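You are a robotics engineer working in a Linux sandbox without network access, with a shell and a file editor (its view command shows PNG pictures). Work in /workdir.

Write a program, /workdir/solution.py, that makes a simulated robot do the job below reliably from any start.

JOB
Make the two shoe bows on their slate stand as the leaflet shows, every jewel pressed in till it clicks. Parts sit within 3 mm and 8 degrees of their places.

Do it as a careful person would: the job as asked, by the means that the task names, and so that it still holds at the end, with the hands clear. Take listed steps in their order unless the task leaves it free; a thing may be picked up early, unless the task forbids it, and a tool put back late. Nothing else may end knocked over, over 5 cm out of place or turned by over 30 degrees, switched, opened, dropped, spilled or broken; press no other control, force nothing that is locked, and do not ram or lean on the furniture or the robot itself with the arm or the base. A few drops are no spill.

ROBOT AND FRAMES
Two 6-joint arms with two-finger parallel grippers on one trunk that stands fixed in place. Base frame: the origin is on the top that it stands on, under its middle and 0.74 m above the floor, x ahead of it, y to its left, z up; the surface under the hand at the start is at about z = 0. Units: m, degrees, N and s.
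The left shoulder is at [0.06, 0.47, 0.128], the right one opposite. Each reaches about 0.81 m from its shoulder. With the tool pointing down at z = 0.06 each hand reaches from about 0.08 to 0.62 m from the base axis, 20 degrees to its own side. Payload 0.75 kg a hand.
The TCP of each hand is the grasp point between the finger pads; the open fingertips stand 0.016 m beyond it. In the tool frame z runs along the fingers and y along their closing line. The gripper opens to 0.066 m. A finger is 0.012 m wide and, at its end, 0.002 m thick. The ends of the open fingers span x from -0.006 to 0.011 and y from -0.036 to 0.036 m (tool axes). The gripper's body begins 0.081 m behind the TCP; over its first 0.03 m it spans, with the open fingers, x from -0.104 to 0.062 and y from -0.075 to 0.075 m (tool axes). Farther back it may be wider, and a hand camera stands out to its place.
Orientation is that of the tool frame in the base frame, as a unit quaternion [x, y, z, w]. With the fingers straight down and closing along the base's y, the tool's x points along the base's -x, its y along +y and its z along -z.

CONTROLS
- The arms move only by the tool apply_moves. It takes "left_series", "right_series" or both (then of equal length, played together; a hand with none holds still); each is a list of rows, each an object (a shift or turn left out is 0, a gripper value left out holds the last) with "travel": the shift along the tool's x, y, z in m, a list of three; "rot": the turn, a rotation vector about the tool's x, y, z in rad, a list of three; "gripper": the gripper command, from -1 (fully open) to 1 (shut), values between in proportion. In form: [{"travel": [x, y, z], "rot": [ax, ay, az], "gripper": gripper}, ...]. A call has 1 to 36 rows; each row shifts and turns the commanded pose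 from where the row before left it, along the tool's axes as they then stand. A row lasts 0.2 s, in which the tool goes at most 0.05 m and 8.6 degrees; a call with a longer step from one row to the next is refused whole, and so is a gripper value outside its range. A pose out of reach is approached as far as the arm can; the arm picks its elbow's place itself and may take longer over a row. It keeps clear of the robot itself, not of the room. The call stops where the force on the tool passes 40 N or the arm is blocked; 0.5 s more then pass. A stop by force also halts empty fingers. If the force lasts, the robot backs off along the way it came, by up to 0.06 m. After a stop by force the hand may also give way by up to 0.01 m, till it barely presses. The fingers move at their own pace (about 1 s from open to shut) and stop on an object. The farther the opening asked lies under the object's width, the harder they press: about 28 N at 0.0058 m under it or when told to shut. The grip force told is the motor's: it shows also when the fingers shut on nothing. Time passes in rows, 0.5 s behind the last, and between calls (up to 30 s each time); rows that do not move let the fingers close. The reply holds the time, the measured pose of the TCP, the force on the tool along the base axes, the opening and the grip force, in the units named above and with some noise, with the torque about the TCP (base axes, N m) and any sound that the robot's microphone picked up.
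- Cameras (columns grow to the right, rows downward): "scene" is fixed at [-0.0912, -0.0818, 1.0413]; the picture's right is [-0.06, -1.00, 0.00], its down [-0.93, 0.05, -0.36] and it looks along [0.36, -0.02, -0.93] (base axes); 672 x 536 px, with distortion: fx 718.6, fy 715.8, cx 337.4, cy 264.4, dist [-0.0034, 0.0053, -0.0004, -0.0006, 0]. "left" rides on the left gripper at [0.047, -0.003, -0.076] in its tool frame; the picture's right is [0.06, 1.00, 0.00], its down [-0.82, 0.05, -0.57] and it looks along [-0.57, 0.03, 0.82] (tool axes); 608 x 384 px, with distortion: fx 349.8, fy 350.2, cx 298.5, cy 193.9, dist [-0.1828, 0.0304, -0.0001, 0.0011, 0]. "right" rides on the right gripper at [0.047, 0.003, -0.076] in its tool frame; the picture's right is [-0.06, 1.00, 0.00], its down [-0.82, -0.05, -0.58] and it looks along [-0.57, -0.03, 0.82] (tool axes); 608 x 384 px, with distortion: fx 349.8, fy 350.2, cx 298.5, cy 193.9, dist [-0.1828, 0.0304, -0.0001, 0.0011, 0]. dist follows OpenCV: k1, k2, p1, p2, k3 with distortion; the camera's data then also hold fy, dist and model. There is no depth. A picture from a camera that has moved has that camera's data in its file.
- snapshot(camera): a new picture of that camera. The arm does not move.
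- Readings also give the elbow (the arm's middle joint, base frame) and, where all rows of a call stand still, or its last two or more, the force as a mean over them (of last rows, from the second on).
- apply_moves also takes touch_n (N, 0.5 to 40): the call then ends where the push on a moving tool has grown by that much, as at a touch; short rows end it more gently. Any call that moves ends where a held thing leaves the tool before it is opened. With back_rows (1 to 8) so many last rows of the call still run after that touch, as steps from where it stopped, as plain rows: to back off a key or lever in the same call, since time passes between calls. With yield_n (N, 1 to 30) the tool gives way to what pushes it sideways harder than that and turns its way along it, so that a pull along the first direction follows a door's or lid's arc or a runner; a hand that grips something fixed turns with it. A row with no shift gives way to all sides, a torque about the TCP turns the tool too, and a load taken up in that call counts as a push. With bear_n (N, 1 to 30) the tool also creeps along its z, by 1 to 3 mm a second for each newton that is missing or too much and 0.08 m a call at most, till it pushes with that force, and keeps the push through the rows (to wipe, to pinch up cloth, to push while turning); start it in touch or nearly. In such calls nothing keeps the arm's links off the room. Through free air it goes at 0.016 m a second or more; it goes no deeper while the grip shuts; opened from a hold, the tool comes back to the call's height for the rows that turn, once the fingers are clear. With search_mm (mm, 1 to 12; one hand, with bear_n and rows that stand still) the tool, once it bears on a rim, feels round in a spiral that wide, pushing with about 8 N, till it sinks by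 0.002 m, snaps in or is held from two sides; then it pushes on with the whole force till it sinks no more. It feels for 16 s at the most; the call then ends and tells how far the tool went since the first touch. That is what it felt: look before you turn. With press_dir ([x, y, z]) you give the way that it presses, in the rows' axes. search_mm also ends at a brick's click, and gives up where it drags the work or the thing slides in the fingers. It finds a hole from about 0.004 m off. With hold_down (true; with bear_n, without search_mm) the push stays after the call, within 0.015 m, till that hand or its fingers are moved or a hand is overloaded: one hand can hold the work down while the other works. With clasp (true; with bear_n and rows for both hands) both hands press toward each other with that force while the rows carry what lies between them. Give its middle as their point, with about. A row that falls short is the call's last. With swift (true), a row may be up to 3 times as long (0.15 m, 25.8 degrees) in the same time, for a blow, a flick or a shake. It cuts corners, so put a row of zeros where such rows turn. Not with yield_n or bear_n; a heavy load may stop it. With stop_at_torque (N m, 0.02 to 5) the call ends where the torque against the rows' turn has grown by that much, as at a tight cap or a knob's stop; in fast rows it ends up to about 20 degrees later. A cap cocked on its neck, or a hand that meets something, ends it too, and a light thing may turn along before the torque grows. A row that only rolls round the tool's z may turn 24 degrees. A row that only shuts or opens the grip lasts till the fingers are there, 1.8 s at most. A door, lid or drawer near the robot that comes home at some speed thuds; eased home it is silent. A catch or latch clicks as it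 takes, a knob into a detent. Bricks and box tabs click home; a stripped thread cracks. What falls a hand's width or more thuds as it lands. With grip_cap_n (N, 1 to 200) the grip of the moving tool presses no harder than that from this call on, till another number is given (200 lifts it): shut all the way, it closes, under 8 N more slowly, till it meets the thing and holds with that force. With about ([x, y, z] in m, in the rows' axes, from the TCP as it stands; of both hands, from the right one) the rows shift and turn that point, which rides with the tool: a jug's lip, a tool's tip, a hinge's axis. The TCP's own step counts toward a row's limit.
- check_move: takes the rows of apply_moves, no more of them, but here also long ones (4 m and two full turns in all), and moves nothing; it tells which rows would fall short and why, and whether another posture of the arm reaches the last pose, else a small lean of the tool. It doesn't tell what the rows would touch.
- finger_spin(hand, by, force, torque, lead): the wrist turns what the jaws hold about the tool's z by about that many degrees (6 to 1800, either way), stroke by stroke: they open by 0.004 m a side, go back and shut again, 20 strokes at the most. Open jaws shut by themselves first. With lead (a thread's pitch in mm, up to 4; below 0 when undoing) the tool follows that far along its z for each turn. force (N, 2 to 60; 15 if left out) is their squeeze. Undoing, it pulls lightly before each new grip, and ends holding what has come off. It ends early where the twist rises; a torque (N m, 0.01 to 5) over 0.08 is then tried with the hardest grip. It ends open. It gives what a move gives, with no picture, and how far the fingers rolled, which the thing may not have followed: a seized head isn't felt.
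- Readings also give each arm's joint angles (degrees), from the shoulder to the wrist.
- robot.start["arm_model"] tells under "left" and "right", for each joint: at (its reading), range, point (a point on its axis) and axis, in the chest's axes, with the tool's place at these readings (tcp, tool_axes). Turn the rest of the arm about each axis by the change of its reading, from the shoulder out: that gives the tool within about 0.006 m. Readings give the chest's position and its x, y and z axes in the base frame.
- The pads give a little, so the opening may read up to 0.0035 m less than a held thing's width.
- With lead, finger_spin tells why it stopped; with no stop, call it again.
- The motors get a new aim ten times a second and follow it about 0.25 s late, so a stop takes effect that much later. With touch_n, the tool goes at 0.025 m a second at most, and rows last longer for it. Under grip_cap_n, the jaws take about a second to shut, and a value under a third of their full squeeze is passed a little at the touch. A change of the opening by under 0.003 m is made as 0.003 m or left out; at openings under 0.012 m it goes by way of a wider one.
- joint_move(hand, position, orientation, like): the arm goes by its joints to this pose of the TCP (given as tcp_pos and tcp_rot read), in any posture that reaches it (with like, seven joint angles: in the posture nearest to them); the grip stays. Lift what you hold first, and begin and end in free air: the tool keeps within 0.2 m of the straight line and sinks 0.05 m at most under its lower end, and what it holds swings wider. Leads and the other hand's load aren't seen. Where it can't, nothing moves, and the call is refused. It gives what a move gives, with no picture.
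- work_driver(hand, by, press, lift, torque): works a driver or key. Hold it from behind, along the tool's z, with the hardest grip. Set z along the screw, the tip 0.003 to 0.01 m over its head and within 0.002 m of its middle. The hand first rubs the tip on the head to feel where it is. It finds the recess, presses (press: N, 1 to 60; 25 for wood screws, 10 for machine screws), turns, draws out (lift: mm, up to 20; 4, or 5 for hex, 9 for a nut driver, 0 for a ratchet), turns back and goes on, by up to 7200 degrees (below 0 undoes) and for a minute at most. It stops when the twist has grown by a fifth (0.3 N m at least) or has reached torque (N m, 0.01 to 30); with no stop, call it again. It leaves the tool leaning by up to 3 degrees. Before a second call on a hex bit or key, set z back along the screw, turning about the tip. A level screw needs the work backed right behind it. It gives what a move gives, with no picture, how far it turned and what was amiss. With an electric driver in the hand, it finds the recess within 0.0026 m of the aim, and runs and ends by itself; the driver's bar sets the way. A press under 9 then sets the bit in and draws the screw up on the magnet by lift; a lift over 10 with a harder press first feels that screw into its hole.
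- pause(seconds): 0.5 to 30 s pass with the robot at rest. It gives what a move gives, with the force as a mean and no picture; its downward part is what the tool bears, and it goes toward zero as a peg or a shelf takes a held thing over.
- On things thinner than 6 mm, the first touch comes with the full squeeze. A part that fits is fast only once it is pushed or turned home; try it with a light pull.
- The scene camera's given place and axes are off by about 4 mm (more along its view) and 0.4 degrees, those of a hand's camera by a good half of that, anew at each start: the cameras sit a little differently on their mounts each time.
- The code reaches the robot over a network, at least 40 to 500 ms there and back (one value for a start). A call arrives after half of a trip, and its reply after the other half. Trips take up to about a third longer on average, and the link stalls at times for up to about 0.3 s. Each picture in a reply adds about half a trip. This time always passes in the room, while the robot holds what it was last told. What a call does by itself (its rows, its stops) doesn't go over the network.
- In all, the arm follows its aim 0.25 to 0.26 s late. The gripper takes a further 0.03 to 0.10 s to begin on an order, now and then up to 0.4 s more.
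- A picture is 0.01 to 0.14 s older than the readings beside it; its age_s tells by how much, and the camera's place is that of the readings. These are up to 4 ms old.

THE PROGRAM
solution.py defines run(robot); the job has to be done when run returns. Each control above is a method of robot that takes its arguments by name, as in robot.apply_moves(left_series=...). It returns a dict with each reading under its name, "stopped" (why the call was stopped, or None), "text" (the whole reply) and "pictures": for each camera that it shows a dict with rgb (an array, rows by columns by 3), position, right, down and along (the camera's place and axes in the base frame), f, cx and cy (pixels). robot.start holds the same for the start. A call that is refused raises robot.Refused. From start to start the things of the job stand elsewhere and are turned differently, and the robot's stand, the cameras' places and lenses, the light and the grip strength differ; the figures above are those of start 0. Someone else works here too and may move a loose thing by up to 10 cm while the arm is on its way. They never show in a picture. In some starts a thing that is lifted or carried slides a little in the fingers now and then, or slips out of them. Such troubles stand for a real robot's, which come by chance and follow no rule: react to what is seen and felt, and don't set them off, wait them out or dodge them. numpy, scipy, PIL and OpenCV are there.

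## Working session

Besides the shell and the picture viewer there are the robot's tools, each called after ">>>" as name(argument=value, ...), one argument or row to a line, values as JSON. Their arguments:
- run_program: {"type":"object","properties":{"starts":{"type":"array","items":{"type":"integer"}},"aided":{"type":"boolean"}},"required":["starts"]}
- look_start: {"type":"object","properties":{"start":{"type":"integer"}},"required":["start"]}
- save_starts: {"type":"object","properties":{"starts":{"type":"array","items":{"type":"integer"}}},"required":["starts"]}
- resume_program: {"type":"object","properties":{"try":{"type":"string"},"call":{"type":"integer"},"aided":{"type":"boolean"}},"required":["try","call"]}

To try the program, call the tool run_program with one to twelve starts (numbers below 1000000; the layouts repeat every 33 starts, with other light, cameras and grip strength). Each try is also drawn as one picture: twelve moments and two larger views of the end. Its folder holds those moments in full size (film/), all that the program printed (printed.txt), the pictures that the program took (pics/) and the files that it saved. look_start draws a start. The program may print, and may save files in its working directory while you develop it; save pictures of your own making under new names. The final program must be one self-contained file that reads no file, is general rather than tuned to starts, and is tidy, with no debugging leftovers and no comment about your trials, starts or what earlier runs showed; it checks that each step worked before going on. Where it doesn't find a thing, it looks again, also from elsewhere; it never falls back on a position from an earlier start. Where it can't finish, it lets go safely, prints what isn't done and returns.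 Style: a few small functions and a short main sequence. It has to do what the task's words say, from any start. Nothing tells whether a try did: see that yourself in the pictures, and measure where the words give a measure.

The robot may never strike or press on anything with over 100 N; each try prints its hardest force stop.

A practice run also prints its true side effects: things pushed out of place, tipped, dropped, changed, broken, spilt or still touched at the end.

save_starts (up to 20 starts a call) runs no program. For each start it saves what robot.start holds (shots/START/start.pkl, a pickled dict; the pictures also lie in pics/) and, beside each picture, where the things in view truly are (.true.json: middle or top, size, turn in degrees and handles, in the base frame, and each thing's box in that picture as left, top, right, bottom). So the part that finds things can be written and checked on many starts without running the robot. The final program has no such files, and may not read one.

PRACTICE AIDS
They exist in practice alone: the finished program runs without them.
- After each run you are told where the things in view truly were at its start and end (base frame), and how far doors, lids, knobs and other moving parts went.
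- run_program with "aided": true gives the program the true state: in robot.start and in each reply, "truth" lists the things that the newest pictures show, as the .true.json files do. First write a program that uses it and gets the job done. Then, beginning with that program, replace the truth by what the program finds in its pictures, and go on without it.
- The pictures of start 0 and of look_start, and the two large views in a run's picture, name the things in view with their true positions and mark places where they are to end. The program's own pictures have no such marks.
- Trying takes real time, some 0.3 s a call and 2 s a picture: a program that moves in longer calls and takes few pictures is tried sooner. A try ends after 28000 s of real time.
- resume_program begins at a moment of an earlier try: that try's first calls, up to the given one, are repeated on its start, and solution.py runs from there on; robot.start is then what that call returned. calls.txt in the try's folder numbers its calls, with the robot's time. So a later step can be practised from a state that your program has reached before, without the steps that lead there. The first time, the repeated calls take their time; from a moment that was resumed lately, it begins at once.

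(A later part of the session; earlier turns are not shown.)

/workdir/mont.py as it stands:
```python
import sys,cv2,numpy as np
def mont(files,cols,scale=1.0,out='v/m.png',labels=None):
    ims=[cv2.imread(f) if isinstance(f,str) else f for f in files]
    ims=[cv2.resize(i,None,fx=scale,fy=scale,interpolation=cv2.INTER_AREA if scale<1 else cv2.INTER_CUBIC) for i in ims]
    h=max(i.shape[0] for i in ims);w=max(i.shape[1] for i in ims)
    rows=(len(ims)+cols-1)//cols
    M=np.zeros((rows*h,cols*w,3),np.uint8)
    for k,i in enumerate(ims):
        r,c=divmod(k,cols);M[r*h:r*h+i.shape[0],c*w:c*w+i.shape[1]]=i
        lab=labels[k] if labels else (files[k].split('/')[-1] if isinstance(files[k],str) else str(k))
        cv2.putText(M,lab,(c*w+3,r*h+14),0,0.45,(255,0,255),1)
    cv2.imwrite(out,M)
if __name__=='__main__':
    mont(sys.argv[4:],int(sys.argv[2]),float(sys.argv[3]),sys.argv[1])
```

```bash
cd /workdir; python3 - <<'E'
import json,pickle
for i in range(40):
    d=pickle.load(open(f'shots/{i}/start.pkl','rb'))
    T={}
    for c in ['scene','left','right']:
        for t in json.load(open(f'shots/{i}/pics/000_{c}.true.json'))['things']:
            if 'size' not in t: 
                print('      odd',t); continue
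            T[(t['name'],tuple(t['centre']))]=t
    sl=[t for t in T.values() if 'slate' in t['name']]
    J=[t for t in T.values() if 'jewel' in t['name']]
    print(i,'slate',[(s['centre'],s['yaw']) for s in sl],'nJ',len(J),'xmax',max(t['centre'][0] for t in J))
    for k,t in T.items():
        if t['tilt']>0 or t['foot_top_z'][0]<0.009 and 'board' not in t['name'] and 'leaflet' not in t['name']: print('   ',t['name'],t['centre'],t['size'],t['yaw'],t['tilt'])
E
```

```text
0 slate [([0.283, -0.08, 0.028], -90.0)] nJ 10 xmax 0.468
1 slate [([0.283, -0.03, 0.028], -90.0)] nJ 10 xmax 0.482
    ribbon tail [0.186, 0.272, 0.011] [0.08, 0.073, 0.009] 87.0 10
2 slate [([0.283, -0.18, 0.028], -90.0)] nJ 10 xmax 0.478
    ribbon tail [0.175, 0.07, 0.009] [0.08, 0.073, 0.009] 31.0 11
3 slate [([0.283, -0.08, 0.028], -90.0)] nJ 10 xmax 0.504
    knot jewel [0.495, -0.191, 0.014] [0.022, 0.028, 0.016] -87.0 29
    round jewel [0.504, -0.078, 0.009] [0.019, 0.019, 0.016] 40.0 139
4 slate [([0.283, -0.08, 0.028], -90.0)] nJ 9 xmax 0.505
    ribbon tail [0.2, 0.166, 0.014] [0.08, 0.073, 0.009] -61.0 12
    ribbon tail [0.191, -0.319, 0.012] [0.08, 0.073, 0.009] -157.0 9
    round jewel [0.505, -0.199, 0.007] [0.014, 0.014, 0.016] -109.0 90
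5 slate [([0.283, -0.18, 0.028], -90.0)] nJ 10 xmax 0.48
    ribbon tail [0.196, 0.139, 0.013] [0.08, 0.073, 0.009] -28.0 10
6 slate [([0.283, 0.02, 0.028], -90.0)] nJ 10 xmax 0.504
    ribbon tail [0.197, 0.321, 0.013] [0.08, 0.073, 0.009] -128.0 11
    round jewel [0.504, 0.006, 0.009] [0.019, 0.019, 0.016] -42.0 139
7 slate [([0.283, -0.08, 0.028], -90.0)] nJ 10 xmax 0.506
    knot jewel [0.506, -0.171, 0.011] [0.022, 0.028, 0.016] 1.0 129
8 slate [([0.283, -0.03, 0.028], -90.0)] nJ 10 xmax 0.504
    round jewel [0.504, 0.076, 0.008] [0.014, 0.014, 0.016] -146.0 180
      odd {'name': 'napkin', 'centre': [0.341, 0.611, 0.016], 'corners': [[0.196, 0.649, 0.006], [0.352, 0.545, 0.001], [0.477, 0.609, 0.001], [0.357, 0.733, 0.001]], 'top_z': 0.057, 'own_corners': [[0.477, 0.609, 0.001], [0.377, 0.569, 0.002], [0.251, 0.672, 0.001], [0.357, 0.733, 0.001]], 'lies_open': 0.31, 'box': [37, 487, 167, 538]}
      odd {'name': 'napkin', 'centre': [0.341, 0.611, 0.016], 'corners': [[0.196, 0.649, 0.006], [0.352, 0.545, 0.001], [0.477, 0.609, 0.001], [0.357, 0.733, 0.001]], 'top_z': 0.057, 'own_corners': [[0.477, 0.609, 0.001], [0.377, 0.569, 0.002], [0.251, 0.672, 0.001], [0.357, 0.733, 0.001]], 'lies_open': 0.31, 'box': [402, -34, 596, 112]}
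      odd {'name': 'napkin', 'centre': [0.341, 0.611, 0.016], 'corners': [[0.196, 0.649, 0.006], [0.352, 0.545, 0.001], [0.477, 0.609, 0.001], [0.357, 0.733, 0.001]], 'top_z': 0.057, 'own_corners': [[0.477, 0.609, 0.001], [0.377, 0.569, 0.002], [0.251, 0.672, 0.001], [0.357, 0.733, 0.001]], 'lies_open': 0.31}
9 slate [([0.283, 0.02, 0.028], -90.0)] nJ 9 xmax 0.456
10 slate [([0.283, -0.08, 0.028], -90.0)] nJ 10 xmax 0.509
    ribbon tail [0.088, 0.121, 0.005] [0.08, 0.073, 0.009] -154.0 0
    knot jewel [0.509, -0.066, 0.014] [0.022, 0.028, 0.016] -90.0 121
11 slate [([0.283, -0.08, 0.028], -90.0)] nJ 10 xmax 0.474
12 slate [([0.283, -0.08, 0.028], -90.0)] nJ 10 xmax 0.482
    ribbon tail [0.2, 0.187, 0.014] [0.08, 0.073, 0.009] -129.0 11
13 slate [([0.283, -0.18, 0.028], -90.0)] nJ 10 xmax 0.493
    round jewel [0.493, -0.252, 0.008] [0.014, 0.014, 0.016] 82.0 0
14 slate [([0.283, -0.08, 0.028], -90.0)] nJ 10 xmax 0.507
    round jewel [0.507, 0.052, 0.008] [0.014, 0.014, 0.016] -101.0 180
    round jewel [0.503, 0.111, 0.009] [0.019, 0.019, 0.016] 91.0 90
15 slate [([0.283, -0.08, 0.028], -90.0)] nJ 10 xmax 0.51
    round jewel [0.51, -0.304, 0.008] [0.019, 0.019, 0.016] 60.0 180
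16 slate [([0.283, -0.03, 0.028], -90.0)] nJ 10 xmax 0.505
    round jewel [0.505, -0.226, 0.008] [0.014, 0.014, 0.016] 36.0 180
17 slate [([0.283, -0.08, 0.028], -90.0)] nJ 10 xmax 0.478
    ribbon tail [0.188, -0.325, 0.012] [0.08, 0.073, 0.009] -59.0 9
18 slate [([0.283, -0.08, 0.028], -90.0)] nJ 10 xmax 0.511
    round jewel [0.511, -0.313, 0.008] [0.019, 0.019, 0.016] 36.0 180
19 slate [([0.283, -0.08, 0.028], -90.0)] nJ 10 xmax 0.517
    ribbon tail [0.197, 0.198, 0.012] [0.08, 0.073, 0.009] 156.0 18
    round jewel [0.517, -0.314, 0.008] [0.019, 0.019, 0.016] 1.0 0
20 slate [([0.283, 0.02, 0.028], -90.0)] nJ 10 xmax 0.505
    ribbon tail [0.187, 0.271, 0.011] [0.08, 0.073, 0.009] 130.0 15
    ribbon tail [0.189, -0.266, 0.012] [0.08, 0.073, 0.009] -75.0 10
    round jewel [0.505, 0.072, 0.009] [0.019, 0.019, 0.016] 5.0 140
    round jewel [0.5, -0.216, 0.008] [0.019, 0.019, 0.016] -116.0 0
21 slate [([0.283, -0.08, 0.028], -90.0)] nJ 10 xmax 0.483
    ribbon tail [0.195, 0.166, 0.012] [0.08, 0.073, 0.009] 134.0 13
    glitter bow [0.493, -0.393, 0.015] [0.133, 0.056, 0.012] 117.0 10
22 slate [([0.283, -0.08, 0.028], -90.0)] nJ 10 xmax 0.506
    round jewel [0.506, -0.051, 0.01] [0.019, 0.019, 0.016] 162.0 128
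23 slate [([0.283, 0.02, 0.028], -90.0)] nJ 10 xmax 0.505
    ribbon tail [0.2, 0.35, 0.014] [0.08, 0.073, 0.009] -104.0 13
    round jewel [0.505, -0.217, 0.009] [0.019, 0.019, 0.016] 85.0 90
24 slate [([0.283, -0.08, 0.028], -90.0)] nJ 10 xmax 0.484
25 slate [([0.283, -0.08, 0.028], -90.0)] nJ 10 xmax 0.484
    ribbon tail [0.197, -0.316, 0.012] [0.08, 0.073, 0.009] 155.0 18
26 slate [([0.283, -0.08, 0.028], -90.0)] nJ 10 xmax 0.505
    ribbon tail [0.192, -0.356, 0.012] [0.08, 0.073, 0.009] -106.0 11
    round jewel [0.505, 0.018, 0.008] [0.014, 0.014, 0.016] 169.0 180
    round jewel [0.505, -0.237, 0.008] [0.014, 0.014, 0.016] -39.0 180
      odd {'name': 'blue t-shirt', 'centre': [0.379, -0.595, 0.036], 'corners': [[0.262, -0.642, 0.012], [0.344, -0.695, 0.006], [0.479, -0.524, 0.008], [0.43, -0.494, 0.008]], 'top_z': 0.115, 'own_corners': [[0.375, -0.516, 0.005], [0.383, -0.588, 0.005], [0.281, -0.644, 0.005], [0.456, -0.54, 0.005]], 'lies_open': 0.2, 'neck': [0.356, -0.679, 0.009], 'box': [658, 446, 680, 532]}
      odd {'name': 'blue t-shirt', 'centre': [0.379, -0.595, 0.036], 'corners': [[0.262, -0.642, 0.012], [0.344, -0.695, 0.006], [0.479, -0.524, 0.008], [0.43, -0.494, 0.008]], 'top_z': 0.115, 'own_corners': [[0.375, -0.516, 0.005], [0.383, -0.588, 0.005], [0.281, -0.644, 0.005], [0.456, -0.54, 0.005]], 'lies_open': 0.2, 'neck': [0.356, -0.679, 0.009]}
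      odd {'name': 'blue t-shirt', 'centre': [0.379, -0.595, 0.036], 'corners': [[0.262, -0.642, 0.012], [0.344, -0.695, 0.006], [0.479, -0.524, 0.008], [0.43, -0.494, 0.008]], 'top_z': 0.115, 'own_corners': [[0.375, -0.516, 0.005], [0.383, -0.588, 0.005], [0.281, -0.644, 0.005], [0.456, -0.54, 0.005]], 'lies_open': 0.2, 'neck': [0.356, -0.679, 0.009], 'box': [-25, -38, 277, 162]}
27 slate [] nJ 10 xmax 0.505
    ribbon tail [0.18, -0.267, 0.011] [0.08, 0.073, 0.009] -70.0 9
    round jewel [0.505, 0.049, 0.009] [0.019, 0.019, 0.016] -133.0 137
    laundry tub [0.37, -0.592, 0.045] [0.32, 0.26, 0.09] 0.0 0
28 slate [([0.283, -0.08, 0.028], -90.0)] nJ 10 xmax 0.506
    ribbon tail [0.189, 0.155, 0.011] [0.08, 0.073, 0.009] 134.0 15
    ribbon tail [0.184, -0.321, 0.011] [0.08, 0.073, 0.009] -94.0 10
    round jewel [0.506, 0.0, 0.009] [0.014, 0.014, 0.016] -145.0 169
    round jewel [0.503, -0.319, 0.009] [0.019, 0.019, 0.016] 85.0 90
29 slate [([0.283, -0.08, 0.028], -90.0)] nJ 10 xmax 0.493
    round jewel [0.493, 0.022, 0.008] [0.014, 0.014, 0.016] -86.0 0
30 slate [([0.283, -0.13, 0.028], -90.0)] nJ 10 xmax 0.477
    ribbon tail [0.191, -0.345, 0.012] [0.08, 0.073, 0.009] -179.0 11
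    glitter bow [0.493, 0.186, 0.015] [0.133, 0.056, 0.012] -49.0 9
31 slate [([0.283, 0.02, 0.028], -90.0)] nJ 10 xmax 0.475
32 slate [([0.283, -0.13, 0.028], -90.0)] nJ 10 xmax 0.481
33 slate [([0.283, -0.08, 0.028], -90.0)] nJ 10 xmax 0.468
34 slate [([0.283, -0.03, 0.028], -90.0)] nJ 10 xmax 0.482
    ribbon tail [0.186, 0.272, 0.011] [0.08, 0.073, 0.009] 87.0 10
35 slate [([0.283, -0.18, 0.028], -90.0)] nJ 10 xmax 0.478
36 slate [([0.283, -0.08, 0.028], -90.0)] nJ 10 xmax 0.504
    knot jewel [0.495, -0.192, 0.014] [0.022, 0.028, 0.016] -87.0 29
    round jewel [0.504, -0.078, 0.009] [0.019, 0.019, 0.016] 40.0 139
37 slate [([0.283, -0.08, 0.028], -90.0)] nJ 10 xmax 0.505
    ribbon tail [0.2, 0.166, 0.014] [0.08, 0.073, 0.009] -61.0 12
    ribbon tail [0.191, -0.319, 0.012] [0.08, 0.073, 0.009] -157.0 9
    round jewel [0.505, -0.199, 0.007] [0.014, 0.014, 0.016] -109.0 90
38 slate [([0.283, -0.18, 0.028], -90.0)] nJ 10 xmax 0.48
    ribbon tail [0.197, 0.139, 0.013] [0.08, 0.073, 0.009] -28.0 10
39 slate [([0.283, 0.02, 0.028], -90.0)] nJ 10 xmax 0.504
    ribbon tail [0.197, 0.321, 0.013] [0.08, 0.073, 0.009] -128.0 11
    round jewel [0.504, 0.006, 0.009] [0.019, 0.019, 0.016] -42.0 139
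```

```bash
cd /workdir; cat > solution.py <<'E'
import numpy as np, pickle, os, time
from scipy.spatial.transform import Rotation as Rot
R0=np.diag([-1.,1,-1])
def pose(r,h): return np.array(r[h+'_tcp_pos']),Rot.from_quat(r[h+'_tcp_rot']).as_matrix()
def rows(p0,Ra,p1,Rb,g=None,step=0.03):
    rv=Rot.from_matrix(Ra.T@Rb).as_rotvec()
    n=int(max(1,np.ceil(np.linalg.norm(p1-p0)/step),np.ceil(np.linalg.norm(rv)/0.12)))
    out=[];R=Ra
    for k in range(n):
        row={'travel':(R.T@(p1-p0)/n).tolist(),'rot':(rv/n).tolist()}
        if g is not None: row['gripper']=g
        out.append(row);R=R@Rot.from_rotvec(rv/n).as_matrix()
    return out
def ori(yaw,pitch): return Rot.from_euler('z',yaw,degrees=True).as_matrix()@Rot.from_euler('y',-pitch,degrees=True).as_matrix()@R0
def run(robot):
    print(os.getcwd(),os.listdir('.'),os.path.exists('/workdir/mont.py'),dir(robot))
    r=robot.start
    print(r.get('truth'))
    cmd={h:pose(r,h) for h in('left','right')}
    log=[]
    def go(h,p,R,g=None):
        p=np.array(p,float)
        t=time.time()
        r=robot.apply_moves(**{h+'_series':rows(*cmd[h],p,R,g)})
        cmd[h]=(p,R)
        q,Q=pose(r,h)
        print(h,p,'err',np.round((q-p)*1000,1),np.round(Rot.from_matrix(Q@R.T).as_rotvec(degrees=True),1),r[h+'_ft_force'],r['stopped'],list(r['pictures']),r['time_s'],round(time.time()-t,2))
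        log.append(r)
        return r
    def snap(c):
        t=time.time();r=robot.snapshot(camera=c);print('snap',r['time_s'],round(time.time()-t,2),list(r.keys()));log.append(r)
    r=go('left',[0.25,0.35,0.25],R0);print(r['text'])
    for k in range(3): go('right',*cmd['right'])
    go('right',[0.33,-0.08,0.25],ori(0,30));snap('right')
    go('right',[0.42,-0.18,0.20],ori(0,30));snap('right')
    go('right',[0.44,-0.2,0.13],ori(0,30));snap('right')
    go('right',[0.42,-0.0,0.20],ori(0,30));snap('right')
    go('right',[0.25,-0.08,0.2],ori(0,0));snap('right')
    go('right',[0.27,-0.16,0.09],ori(0,0));snap('right')
    go('right',[0.27,-0.16,0.09],ori(0,-30));snap('right')
    go('right',[0.275,-0.339,0.08],ori(0,-30));snap('right')
    go('right',[0.4,-0.42,0.17],ori(0,-20));snap('right')
    go('right',[0.40,-0.21,0.06],ori(0,0));snap('right')
    go('right',[0.40,-0.21,0.06],ori(0,0),1);robot.pause(seconds=1);snap('right')
    go('left',[0.42,0.2,0.08],ori(0,-25));snap('left')
    go('left',[0.37,0.05,0.06],ori(0,0));snap('left')
    snap('scene')
    pickle.dump(log,open('log.pkl','wb'))
E
```

```text
(no output)
```

>>> run_program(
  starts=[0],
  aided=true,
)

```text
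start 0: the program crashed; ended at 7 s after 6 calls; force stops 0; side effects: none; picture: runs/004_start0/film.png
truly, at the start (base frame, m): ribbon tail middle [0.241, 0.161, 0.015], turned -121.0 degrees; glitter bow middle [0.4, -0.453, 0.016], turned -102.0 degrees; ribbon tail middle [0.275, -0.339, 0.015], turned -32.0 degrees; glitter bow middle [0.43, 0.199, 0.016], turned 38.0 degrees; knot jewel middle [0.468, 0.086, 0.018], turned -174.0 degrees; knot jewel middle [0.416, -0.211, 0.018], turned -54.0 degrees; round jewel middle [0.367, 0.089, 0.018], turned 134.0 degrees; round jewel middle [0.429, 0.114, 0.018], turned 77.0 degrees; round jewel middle [0.37, -0.11, 0.018], turned 67.0 degrees; round jewel middle [0.461, -0.204, 0.018], turned -104.0 degrees; round jewel middle [0.427, 0.044, 0.018], turned 133.0 degrees; round jewel middle [0.396, -0.011, 0.018], turned -54.0 degrees; round jewel middle [0.467, 0.036, 0.018], turned 44.0 degrees; round jewel middle [0.39, 0.036, 0.018], turned 90.0 degrees; slate bow stand middle [0.283, -0.08, 0.028], turned -90.0 degrees; bow project board middle [0.345, -0.08, 0.005], turned -90.0 degrees
truly, at the end (base frame, m): ribbon tail middle [0.241, 0.161, 0.015], turned -121.0 degrees; glitter bow middle [0.4, -0.453, 0.016], turned -102.0 degrees; ribbon tail middle [0.275, -0.339, 0.015], turned -32.0 degrees; glitter bow middle [0.43, 0.199, 0.016], turned 38.0 degrees; knot jewel middle [0.468, 0.086, 0.018], turned -174.0 degrees; knot jewel middle [0.416, -0.211, 0.018], turned -54.0 degrees; round jewel middle [0.367, 0.089, 0.018], turned 134.0 degrees; round jewel middle [0.429, 0.114, 0.018], turned 77.0 degrees; round jewel middle [0.37, -0.11, 0.018], turned 67.0 degrees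; round jewel middle [0.461, -0.204, 0.018], turned -104.0 degrees; round jewel middle [0.427, 0.044, 0.018], turned 133.0 degrees; round jewel middle [0.396, -0.011, 0.018], turned -54.0 degrees; round jewel middle [0.467, 0.036, 0.018], turned 44.0 degrees; round jewel middle [0.39, 0.036, 0.018], turned 90.0 degrees; slate bow stand middle [0.283, -0.08, 0.028], turned -90.0 degrees; bow project board middle [0.345, -0.08, 0.005], turned -90.0 degrees
z': [0.01, 0.026]}, {'name': 'round jewel', 'centre': [0.467, 0.036, 0.018], 'size': [0.019, 0.019, 0.016], 'yaw': 44.0, 'tilt': 0, 'foot_top_z': [0.01, 0.026]}, {'name': 'round jewel', 'centre': [0.39, 0.036, 0.018], 'size': [0.019, 0.019, 0.016], 'yaw': 90.0, 'tilt': 0, 'foot_top_z': [0.01, 0.026]}, {'name': 'slate bow stand', 'centre': [0.283, -0.08, 0.028], 'size': [0.33, 0.115, 0.036], 'yaw': -90.0, 'tilt': 0, 'foot_top_z': [0.01, 0.046]}, {'name': 'bow project board', 'centre': [0.345, -0.08, 0.005], 'size': [0.76, 0.28, 0.01], 'yaw': -90.0, 'tilt': 0, 'foot_top_z': [0.0, 0.01]}]
left [0.25 0.35 0.25] err [ 2.7 -1.8  0.4] [-0.3  0.   0.1] [2.5, -1.5, 1.0] None [] 2.2 2.83
time_s: 2.2
left_tcp_pos: [0.2527, 0.3482, 0.2504]
left_tcp_rot: [-0.001, 1.0, -0.003, 0.0]
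left_ft_force: [2.5, -1.5, 1.0]
left_wrist_torque: [-0.07, -0.1, 0.01]
left_width: 0.0659
left_grasp_force: 0.1
left_joint angles: [32.1, -24.8, 0.0, 110.0, 0.2, 94.6, 32.2]
left_elbow: [-0.001, 0.5078, 0.425]
right_tcp_pos: [0.328, -0.1298, 0.241]
right_tcp_rot: [-0.003, 1.0, -0.007, -0.005]
right_ft_force: [-1.2, -1.7, -0.9]
right_wrist_torque: [0.02, -0.07, -0.01]
right_width: 0.0659
right_grasp_force: 0.0
right_joint angles: [51.8, 15.9, 0.0, 66.4, 0.0, 98.8, 51.5]
right_elbow: [0.146, -0.3611, 0.4001]
left joints allow a turn about the tool's z of: [200.0, -140.0]
chest position: [-0.0, -0.0, 0.1282]
chest axes: [[1.0, 0.0, 0.0], [0.0, 1.0, 0.0], [0.0, 0.0, 1.0]]
right [ 0.328  -0.1298  0.2409] err [0.  0.  0.2] [0. 0. 0.] [0.0, -0.7, -1.3] None [] 3.2 0.99
right [ 0.328  -0.1298  0.2409] err [0.  0.  0.2] [0. 0. 0.] [-0.6, -0.5, -0.6] None [] 4.1 0.65
right [ 0.328  -0.1298  0.2409] err [0.  0.  0.2] [0. 0. 0.] [-1.0, -0.1, -1.1] None [] 5.0 0.67
right [ 0.33 -0.08  0.25] err [-1.2  2.4 -5.2] [-0.6  0.6 -0. ] [3.2, 4.3, 1.4] None [] 6.7 1.26
Traceback (most recent call last):
  File "solution.py", line 34, in run
    go('right',[0.33,-0.08,0.25],ori(0,30));snap('right')
                                            ~~~~^^^^^^^^^
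  File "solution.py", line 31, in snap
    t=time.time();r=robot.snapshot(camera=c);print('snap',r['time_s'],round(time.time()-t,2),list(r.keys()));log.append(r)
                                                          ~^^^^^^^^^^
KeyError: 'time_s'
```

```bash
cd /workdir; head -c 400 runs/004_start0/printed.txt; echo; sed -i "s/print('snap',r\['time_s'\],/print('snap',r['text'],/; s/    print(r.get('truth'))//" solution.py; ls -R runs/004_start0; cat runs/004_start0/calls.txt | cut -c1-300
```

```text
/workdir/runs/004_start0 ['.link', 'solution.py', 'printed.txt', 'pics'] True ['Refused', '__class__', '__delattr__', '__dict__', '__dir__', '__doc__', '__eq__', '__firstlineno__', '__format__', '__ge__', '__getattr__', '__getattribute__', '__getstate__', '__gt__', '__hash__', '__init__', '__init_subclass__', '__le__', '__lt__', '__module__', '__ne__', '__new__', '__reduce__', '__reduce_ex__', '__
runs/004_start0:
calls.txt
film
film.png
pics
printed.txt
solution.py

runs/004_start0/film:
00_0s.png
01_0s.png
02_0s.png
03_7s.png
04_7s.png
05_7s.png
06_7s.png
07_7s.png
08_7s.png
09_7s.png
10_7s.png
11_7s.png

runs/004_start0/pics:
000_left.json
000_left.png
000_right.json
000_right.png
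000_scene.json
000_scene.png
007_right.json
007_right.png
1 2.2 s apply_moves
2 3.2 s apply_moves
3 4.1 s apply_moves
4 5.0 s apply_moves
5 6.7 s apply_moves
6 6.9 s snapshot
```

>>> run_program(
  starts=[0],
  aided=true,
)

```text
start 0: the program ran to its end; ended at 36 s after 32 calls; force stops 0; side effects: none; picture: runs/005_start0/film.png
truly, at the start (base frame, m): ribbon tail middle [0.241, 0.161, 0.015], turned -121.0 degrees; glitter bow middle [0.4, -0.453, 0.016], turned -102.0 degrees; ribbon tail middle [0.275, -0.339, 0.015], turned -32.0 degrees; glitter bow middle [0.43, 0.199, 0.016], turned 38.0 degrees; knot jewel middle [0.468, 0.086, 0.018], turned -174.0 degrees; knot jewel middle [0.416, -0.211, 0.018], turned -54.0 degrees; round jewel middle [0.367, 0.089, 0.018], turned 134.0 degrees; round jewel middle [0.429, 0.114, 0.018], turned 77.0 degrees; round jewel middle [0.37, -0.11, 0.018], turned 67.0 degrees; round jewel middle [0.461, -0.204, 0.018], turned -104.0 degrees; round jewel middle [0.427, 0.044, 0.018], turned 133.0 degrees; round jewel middle [0.396, -0.011, 0.018], turned -54.0 degrees; round jewel middle [0.467, 0.036, 0.018], turned 44.0 degrees; round jewel middle [0.39, 0.036, 0.018], turned 90.0 degrees; slate bow stand middle [0.283, -0.08, 0.028], turned -90.0 degrees; bow project board middle [0.345, -0.08, 0.005], turned -90.0 degrees
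truly, at the end (base frame, m): ribbon tail middle [0.241, 0.161, 0.015], turned -121.0 degrees; glitter bow middle [0.4, -0.453, 0.016], turned -102.0 degrees; ribbon tail middle [0.275, -0.339, 0.015], turned -32.0 degrees; glitter bow middle [0.43, 0.199, 0.016], turned 38.0 degrees; knot jewel middle [0.468, 0.086, 0.018], turned -174.0 degrees; knot jewel middle [0.416, -0.211, 0.018], turned -54.0 degrees; round jewel middle [0.367, 0.089, 0.018], turned 134.0 degrees; round jewel middle [0.429, 0.114, 0.018], turned 77.0 degrees; round jewel middle [0.37, -0.11, 0.018], turned 67.0 degrees; round jewel middle [0.461, -0.204, 0.018], turned -104.0 degrees; round jewel middle [0.427, 0.044, 0.018], turned 133.0 degrees; round jewel middle [0.396, -0.011, 0.018], turned -54.0 degrees; round jewel middle [0.467, 0.036, 0.018], turned 44.0 degrees; round jewel middle [0.39, 0.036, 0.018], turned 90.0 degrees; bow project board middle [0.345, -0.08, 0.005], turned -90.0 degrees; slate bow stand middle [0.283, -0.08, 0.028], turned -90.0 degrees
1.0]]
right [ 0.328  -0.1298  0.2409] err [0.  0.  0.2] [0. 0. 0.] [0.0, -0.7, -1.2] None [] 3.2 0.7
right [ 0.328  -0.1298  0.2409] err [0.  0.  0.2] [0. 0. 0.] [-0.9, 0.0, -0.5] None [] 4.1 0.81
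right [ 0.328  -0.1298  0.2409] err [0.  0.  0.2] [0. 0. 0.] [-0.8, -1.0, 0.5] None [] 5.0 0.68
right [ 0.33 -0.08  0.25] err [-0.8  2.2 -5.5] [-0.4  0.5 -0.1] [2.1, 5.6, 2.4] None [] 6.7 2.24
snap taken 1.03 ['stopped', 'text', 'taken', 'truth', 'pictures']
right [ 0.42 -0.18  0.2 ] err [ 0.4  1.2 -4.6] [-0.4  0.5 -0.3] [3.2, 4.2, 1.3] None [] 8.8 2.21
snap taken 1.06 ['stopped', 'text', 'taken', 'truth', 'pictures']
right [ 0.44 -0.2   0.13] err [-0.3  1.6  6.5] [ 0.7 -0.3 -0. ] [0.5, 0.0, 1.3] None [] 10.4 1.52
snap taken 1.58 ['stopped', 'text', 'taken', 'truth', 'pictures']
right [ 0.42 -0.    0.2 ] err [-0.4 -0.6  0.4] [ 0.1 -0.2 -0.1] [-4.6, -7.3, -2.1] None [] 13.1 2.28
snap taken 0.96 ['stopped', 'text', 'taken', 'truth', 'pictures']
right [ 0.25 -0.08  0.2 ] err [ 3.7  2.7 -5.5] [-0.5 -0.2 -0.1] [2.5, 5.0, 0.2] None [] 15.5 2.09
snap taken 1.59 ['stopped', 'text', 'taken', 'truth', 'pictures']
right [ 0.27 -0.16  0.09] err [ 0.5  1.2 -3.1] [-0.5  0.1 -0.1] [2.7, 3.5, -0.3] None [] 17.5 2.21
snap taken 1.12 ['stopped', 'text', 'taken', 'truth', 'pictures']
right [ 0.27 -0.16  0.09] err [-1.4 -1.1  0.7] [ 0.  -0.3  0.1] [-2.4, -3.6, -0.7] None [] 19.5 2.19
snap taken 1.16 ['stopped', 'text', 'taken', 'truth', 'pictures']
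right [ 0.275 -0.339  0.08 ] err [-0.7  3.1 -1.6] [ 0.4  0.7 -0.1] [4.1, 1.1, -1.1] None [] 21.8 2.16
snap taken 1.61 ['stopped', 'text', 'taken', 'truth', 'pictures']
right [ 0.4  -0.42  0.17] err [-2.3  1.3 -1. ] [ 0.8  0.5 -0. ] [-3.1, 0.2, -0.9] None [] 24.1 2.25
snap taken 1.2 ['stopped', 'text', 'taken', 'truth', 'pictures']
right [ 0.4  -0.21  0.06] err [-2.6 -1.9  1.9] [ 0.3  0.8 -0.2] [-3.5, -3.2, -0.5] None [] 26.7 2.26
snap taken 1.16 ['stopped', 'text', 'taken', 'truth', 'pictures']
right [ 0.4  -0.21  0.06] err [-0.4 -1.5  1.7] [ 0.3  0.3 -0.1] [-1.7, -1.5, 0.2] None [] 28.7 2.3
snap taken 1.03 ['stopped', 'text', 'taken', 'truth', 'pictures']
left [0.42 0.2  0.08] err [-1.5 -0.9  1.9] [-0.3 -0.2 -0.4] [-4.3, 2.6, -0.3] None [] 33.5 2.17
snap taken 1.69 ['stopped', 'text', 'taken', 'truth', 'pictures']
left [0.37 0.05 0.06] err [-3.3  0.5  1.7] [ 0.1  0.5 -0.3] [-3.1, 4.9, 0.3] None [] 35.8 1.48
snap taken 1.03 ['stopped', 'text', 'taken', 'truth', 'pictures']
snap taken 1.21 ['stopped', 'text', 'taken', 'truth', 'pictures']
```

```bash
cd /workdir; P=runs/005_start0/pics; ls $P/*.png; F=($(ls $P/*.png | grep -v 000_)); python3 mont.py v/m1.png 2 1.5 ${F[@]:0:4};  python3 mont.py v/m2.png 3 1.1 ${F[@]:4:9}
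```

```text
runs/005_start0/pics/000_left.png
runs/005_start0/pics/000_right.png
runs/005_start0/pics/000_scene.png
runs/005_start0/pics/007_right.png
runs/005_start0/pics/009_right.png
runs/005_start0/pics/012_right.png
runs/005_start0/pics/014_right.png
runs/005_start0/pics/017_right.png
runs/005_start0/pics/019_right.png
runs/005_start0/pics/021_right.png
runs/005_start0/pics/024_right.png
runs/005_start0/pics/026_right.png
runs/005_start0/pics/028_right.png
runs/005_start0/pics/032_right.png
runs/005_start0/pics/035_left.png
runs/005_start0/pics/037_left.png
runs/005_start0/pics/038_scene.png
```

View /workdir/v/m1.png

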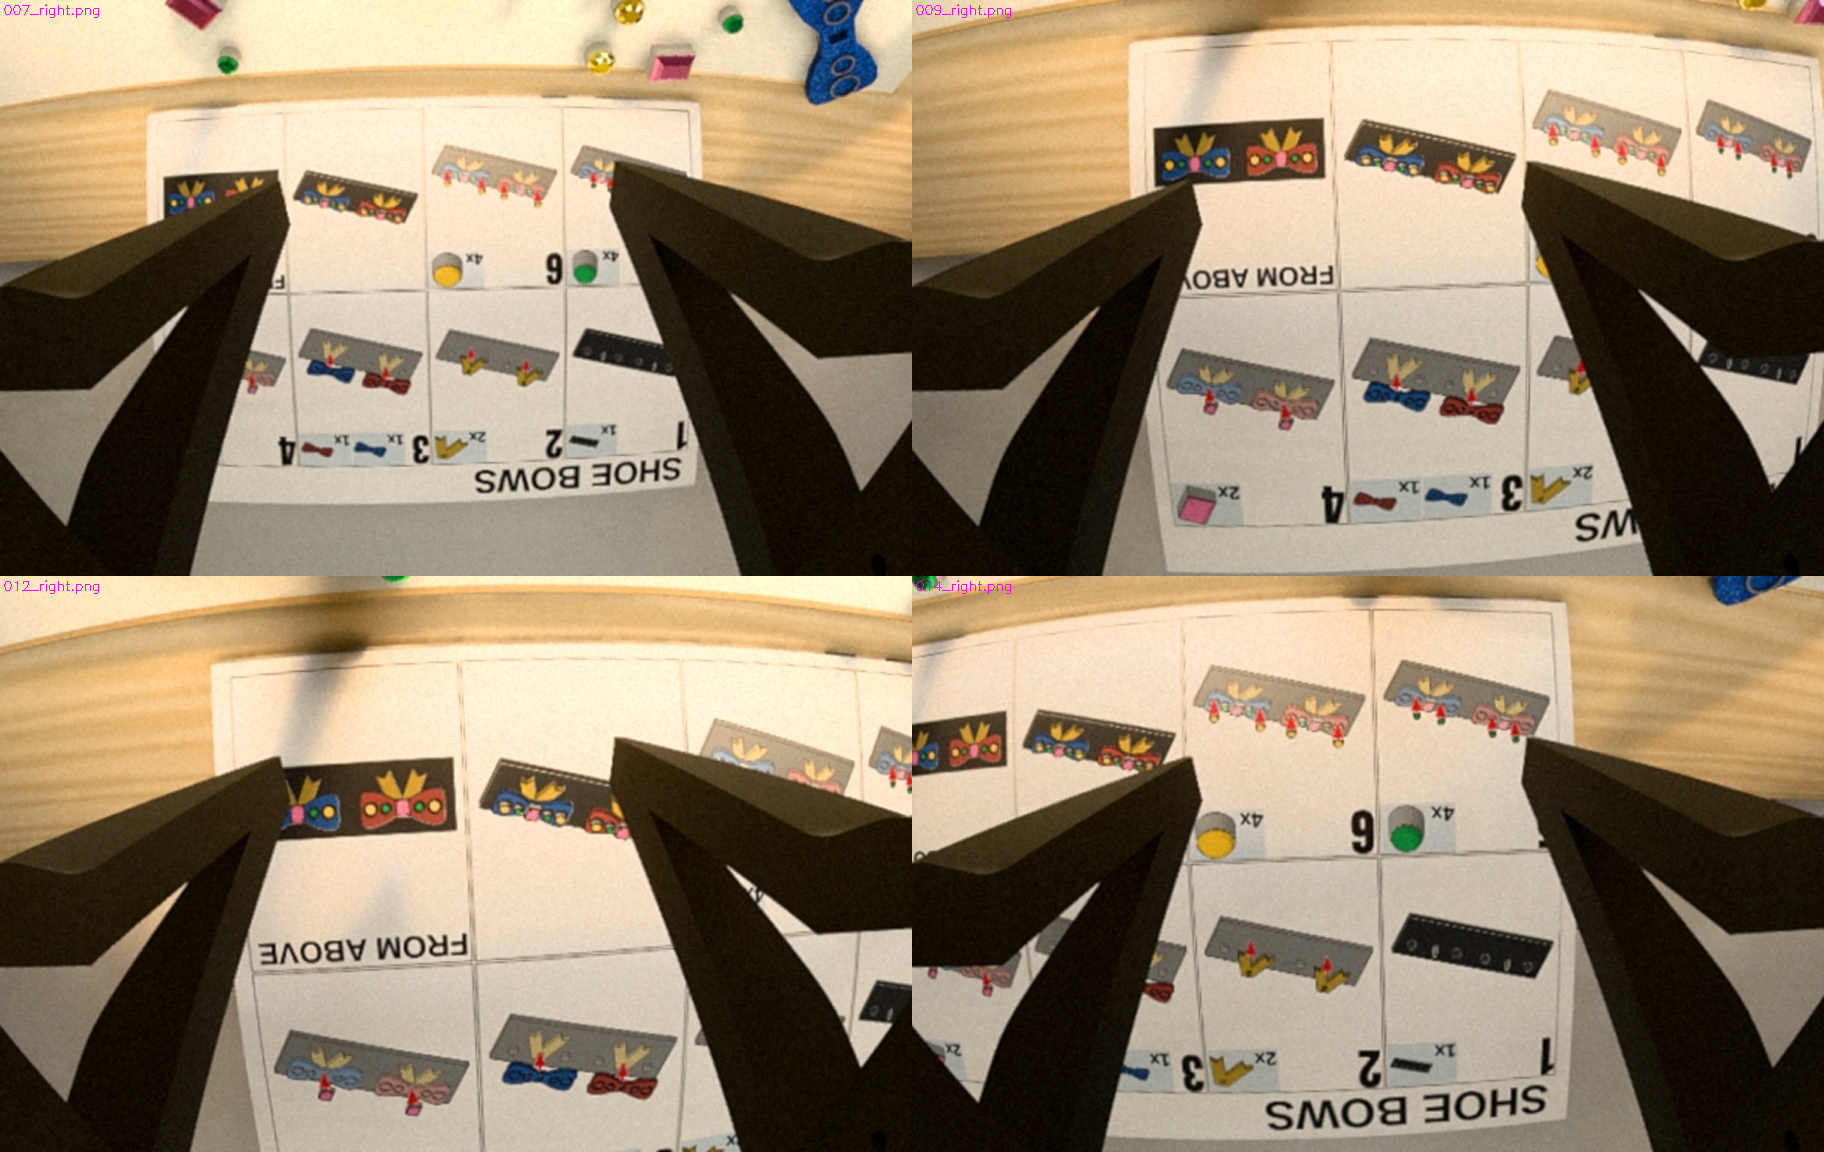

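View /workdir/v/m2.png

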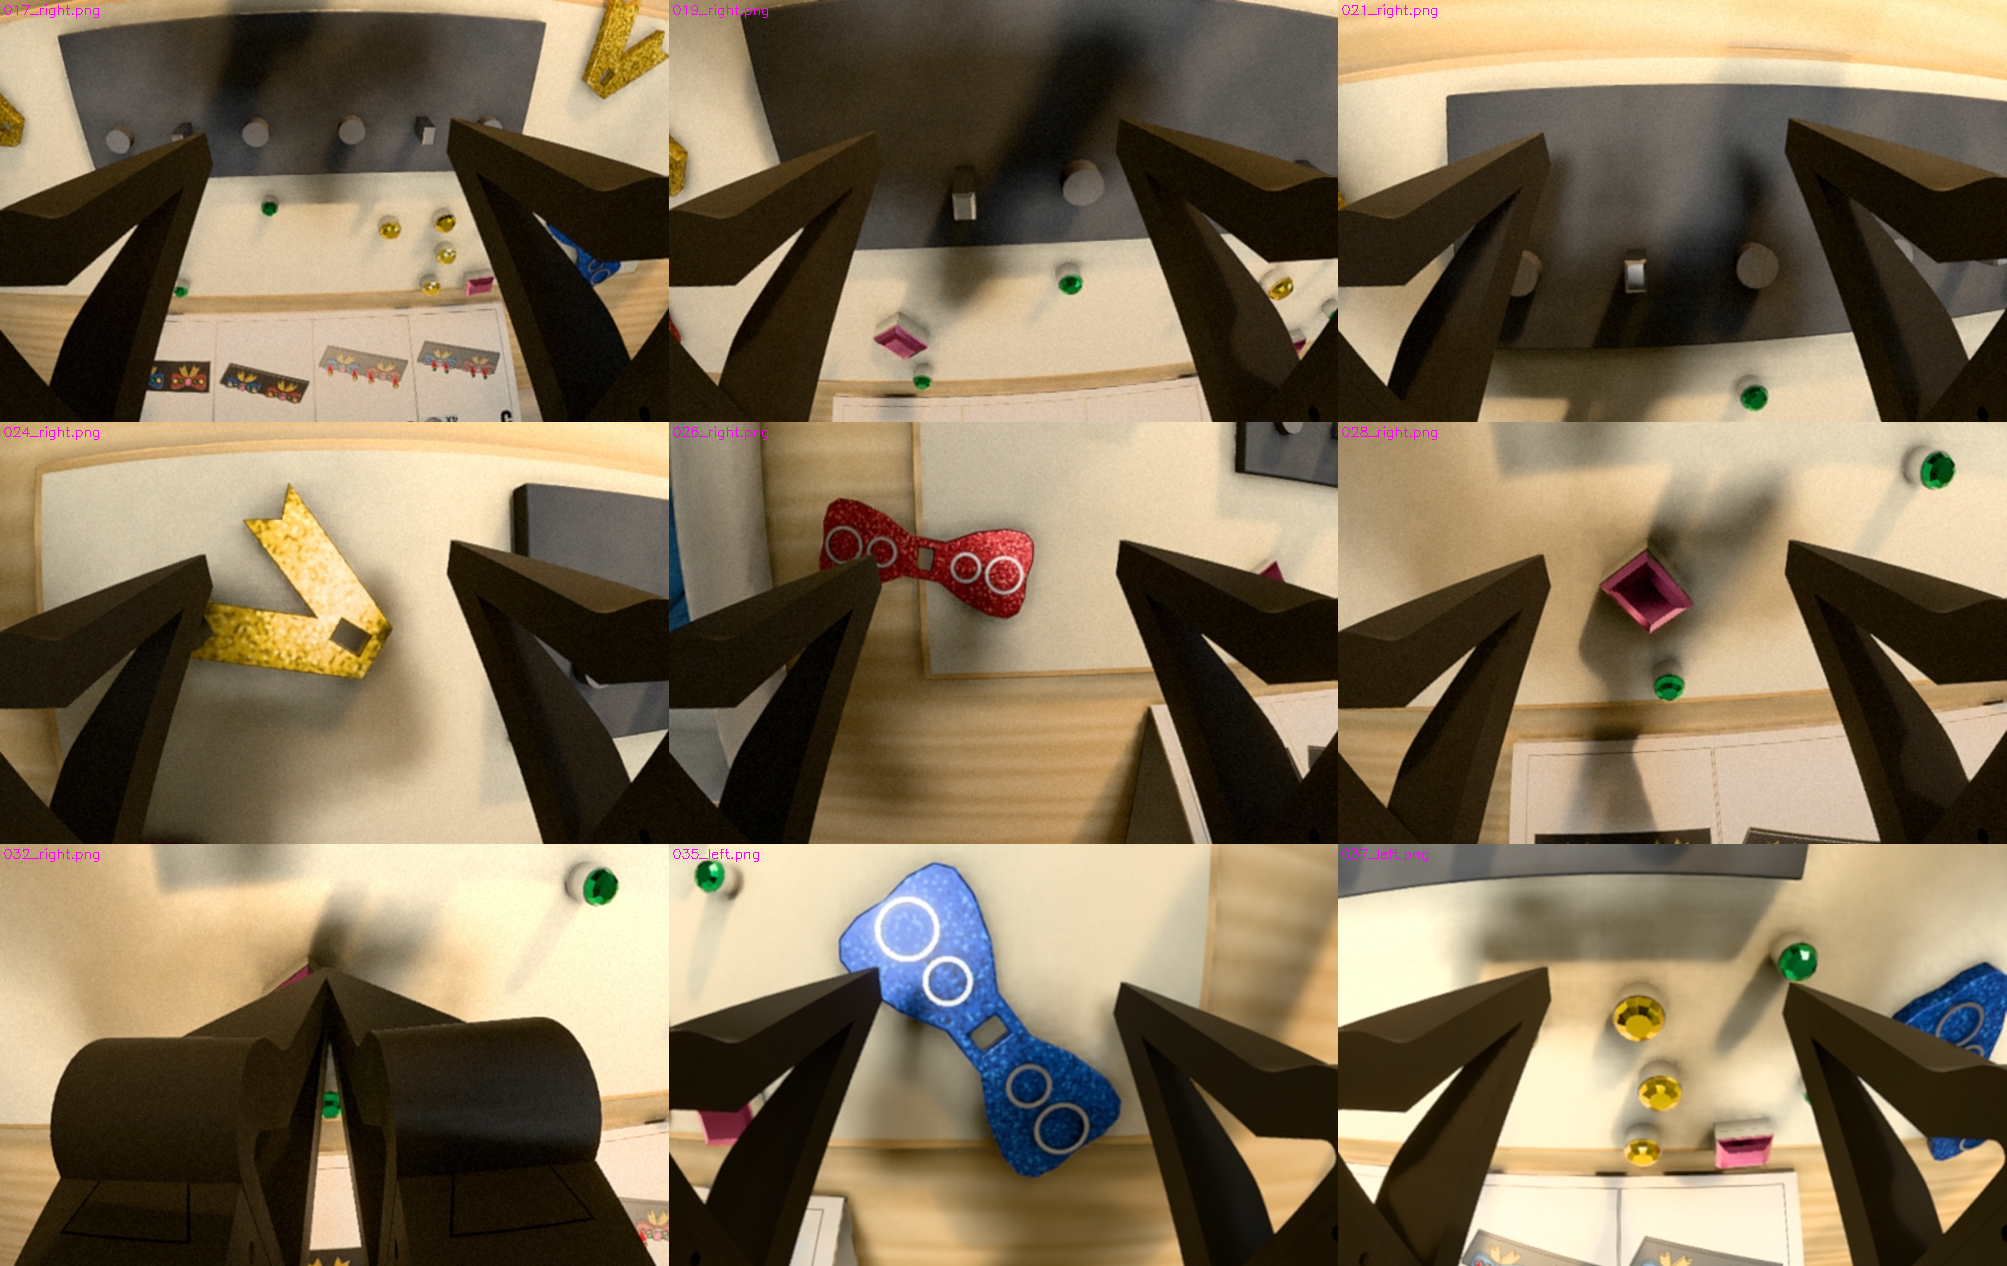

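```bash
cd /workdir; df -h . | tail -1; free -g | head -2; pip list 2>/dev/null | head -30; cat > dev.py <<'E'
import numpy as np, pickle, os, time
from scipy.spatial.transform import Rotation as Rot
R0=np.diag([-1.,1,-1])
def pose(r,h): return np.array(r[h+'_tcp_pos']),Rot.from_quat(r[h+'_tcp_rot']).as_matrix()
def rows(p0,Ra,p1,Rb,g=None,step=0.04,ang=0.145):
    rv=Rot.from_matrix(Ra.T@Rb).as_rotvec()
    n=int(max(1,np.ceil(np.linalg.norm(p1-p0)/step),np.ceil(np.linalg.norm(rv)/ang)))
    out=[];R=Ra
    for k in range(n):
        row={'travel':(R.T@(p1-p0)/n).tolist(),'rot':(rv/n).tolist()}
        if g is not None: row['gripper']=g
        out.append(row);R=R@Rot.from_rotvec(rv/n).as_matrix()
    return out
def ori(yaw,pitch): return Rot.from_euler('z',yaw,degrees=True).as_matrix()@Rot.from_euler('y',-pitch,degrees=True).as_matrix()@R0
class D:
    def __init__(s,robot):
        s.robot=robot;s.r=robot.start;s.cmd={h:pose(s.r,h) for h in('left','right')};s.log=[];s.start={k:v for k,v in robot.start.items() if k!='pictures'}
        s.truth=robot.start.get('truth')
    def go(s,h,p,R,g=None,quiet=True,step=0.04,**kw):
        p=np.array(p,float)
        r=s.robot.apply_moves(**{h+'_series':rows(*s.cmd[h],p,R,g,step)},**kw)
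        s.cmd[h]=(p,R);s.r=r
        q,Q=pose(r,h)
        if not quiet or r['stopped']: print(h,p.round(4),'err',np.round((q-p)*1000,1),np.round(Rot.from_matrix(Q@R.T).as_rotvec(degrees=True),1),r[h+'_ft_force'],r['stopped'],r['time_s'])
        return r
    def snap(s,c,tag=''):
        r=s.robot.snapshot(camera=c)
        s.truth=r.get('truth')
        s.log.append(dict(cam=c,tag=tag,r={k:v for k,v in s.r.items() if k!='pictures'},pic={k:v for k,v in r['pictures'][c].items() if k!='rgb'},truth=r.get('truth'),cmd=s.cmd.get(c)))
        pickle.dump((s.start,s.log),open('log.pkl','wb'))
        return r['pictures'][c]
def load(d):
    import glob,cv2
    st,log=pickle.load(open(d+'/log.pkl','rb'))
    fs=sorted([f for f in glob.glob(d+'/pics/*.png') if '/000_' not in f],key=lambda f:int(os.path.basename(f).split('_')[0]))
    for e,f in zip(log,fs): e['file']=f;e['pic']['rgb']=cv2.imread(f)[...,::-1].copy()
    return st,log
E
cat > solution.py <<'E'
import sys; sys.path.insert(0,'/workdir')
from dev import *
def run(robot):
    d=D(robot); t0=time.time()
    sy=[t for t in d.truth if 'slate' in t['name']][0]['centre'][1]
    d.go('left',[0.25,0.38,0.24],R0); d.go('right',[0.25,-0.38,0.24],R0)
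    for h,s in (('right',-1),('left',1)):
        y=sy if s*sy>-0.04 else -0.04*s
        for p,yaw,pit in [((0.22,y,0.24),0,0),((0.25,y,0.2),0,-20),((0.18,y,0.15),0,15),((0.28,y+s*0.08,0.12),0,-10),((0.28,y+s*0.08,0.12),-s*45,0),
                          ((0.28,y+s*0.15,0.15),-s*90,0),((0.28,y+s*0.25,0.15),-s*90,15),((0.31,y+s*0.08,0.08),-s*90,0),((0.38,y+s*0.15,0.2),-s*135,0),((0.40,y+s*0.1,0.22),-s*175,0),((0.28,y+s*0.1,0.2),-s*90,-25),
                          ((0.25,y+s*0.1,0.2),0,0),((0.25,y+s*0.0,0.2),s*45,-10),((0.28,y+s*0.0,0.15),s*80,0),((0.2,y+s*0.2,0.25),-s*10,0),((0.22,y,0.24),0,0)]:
            d.go(h,p,ori(yaw,pit),quiet=False); d.snap(h)
        d.go(h,[0.25,s*0.38,0.24],R0)
    print('real',t0,time.time()-t0)
E
```

```text
/dev/vda        252G  1.6G   80G   2% /
               total        used        free      shared  buff/cache   available
Mem:               3           0           3           0           0           3
```

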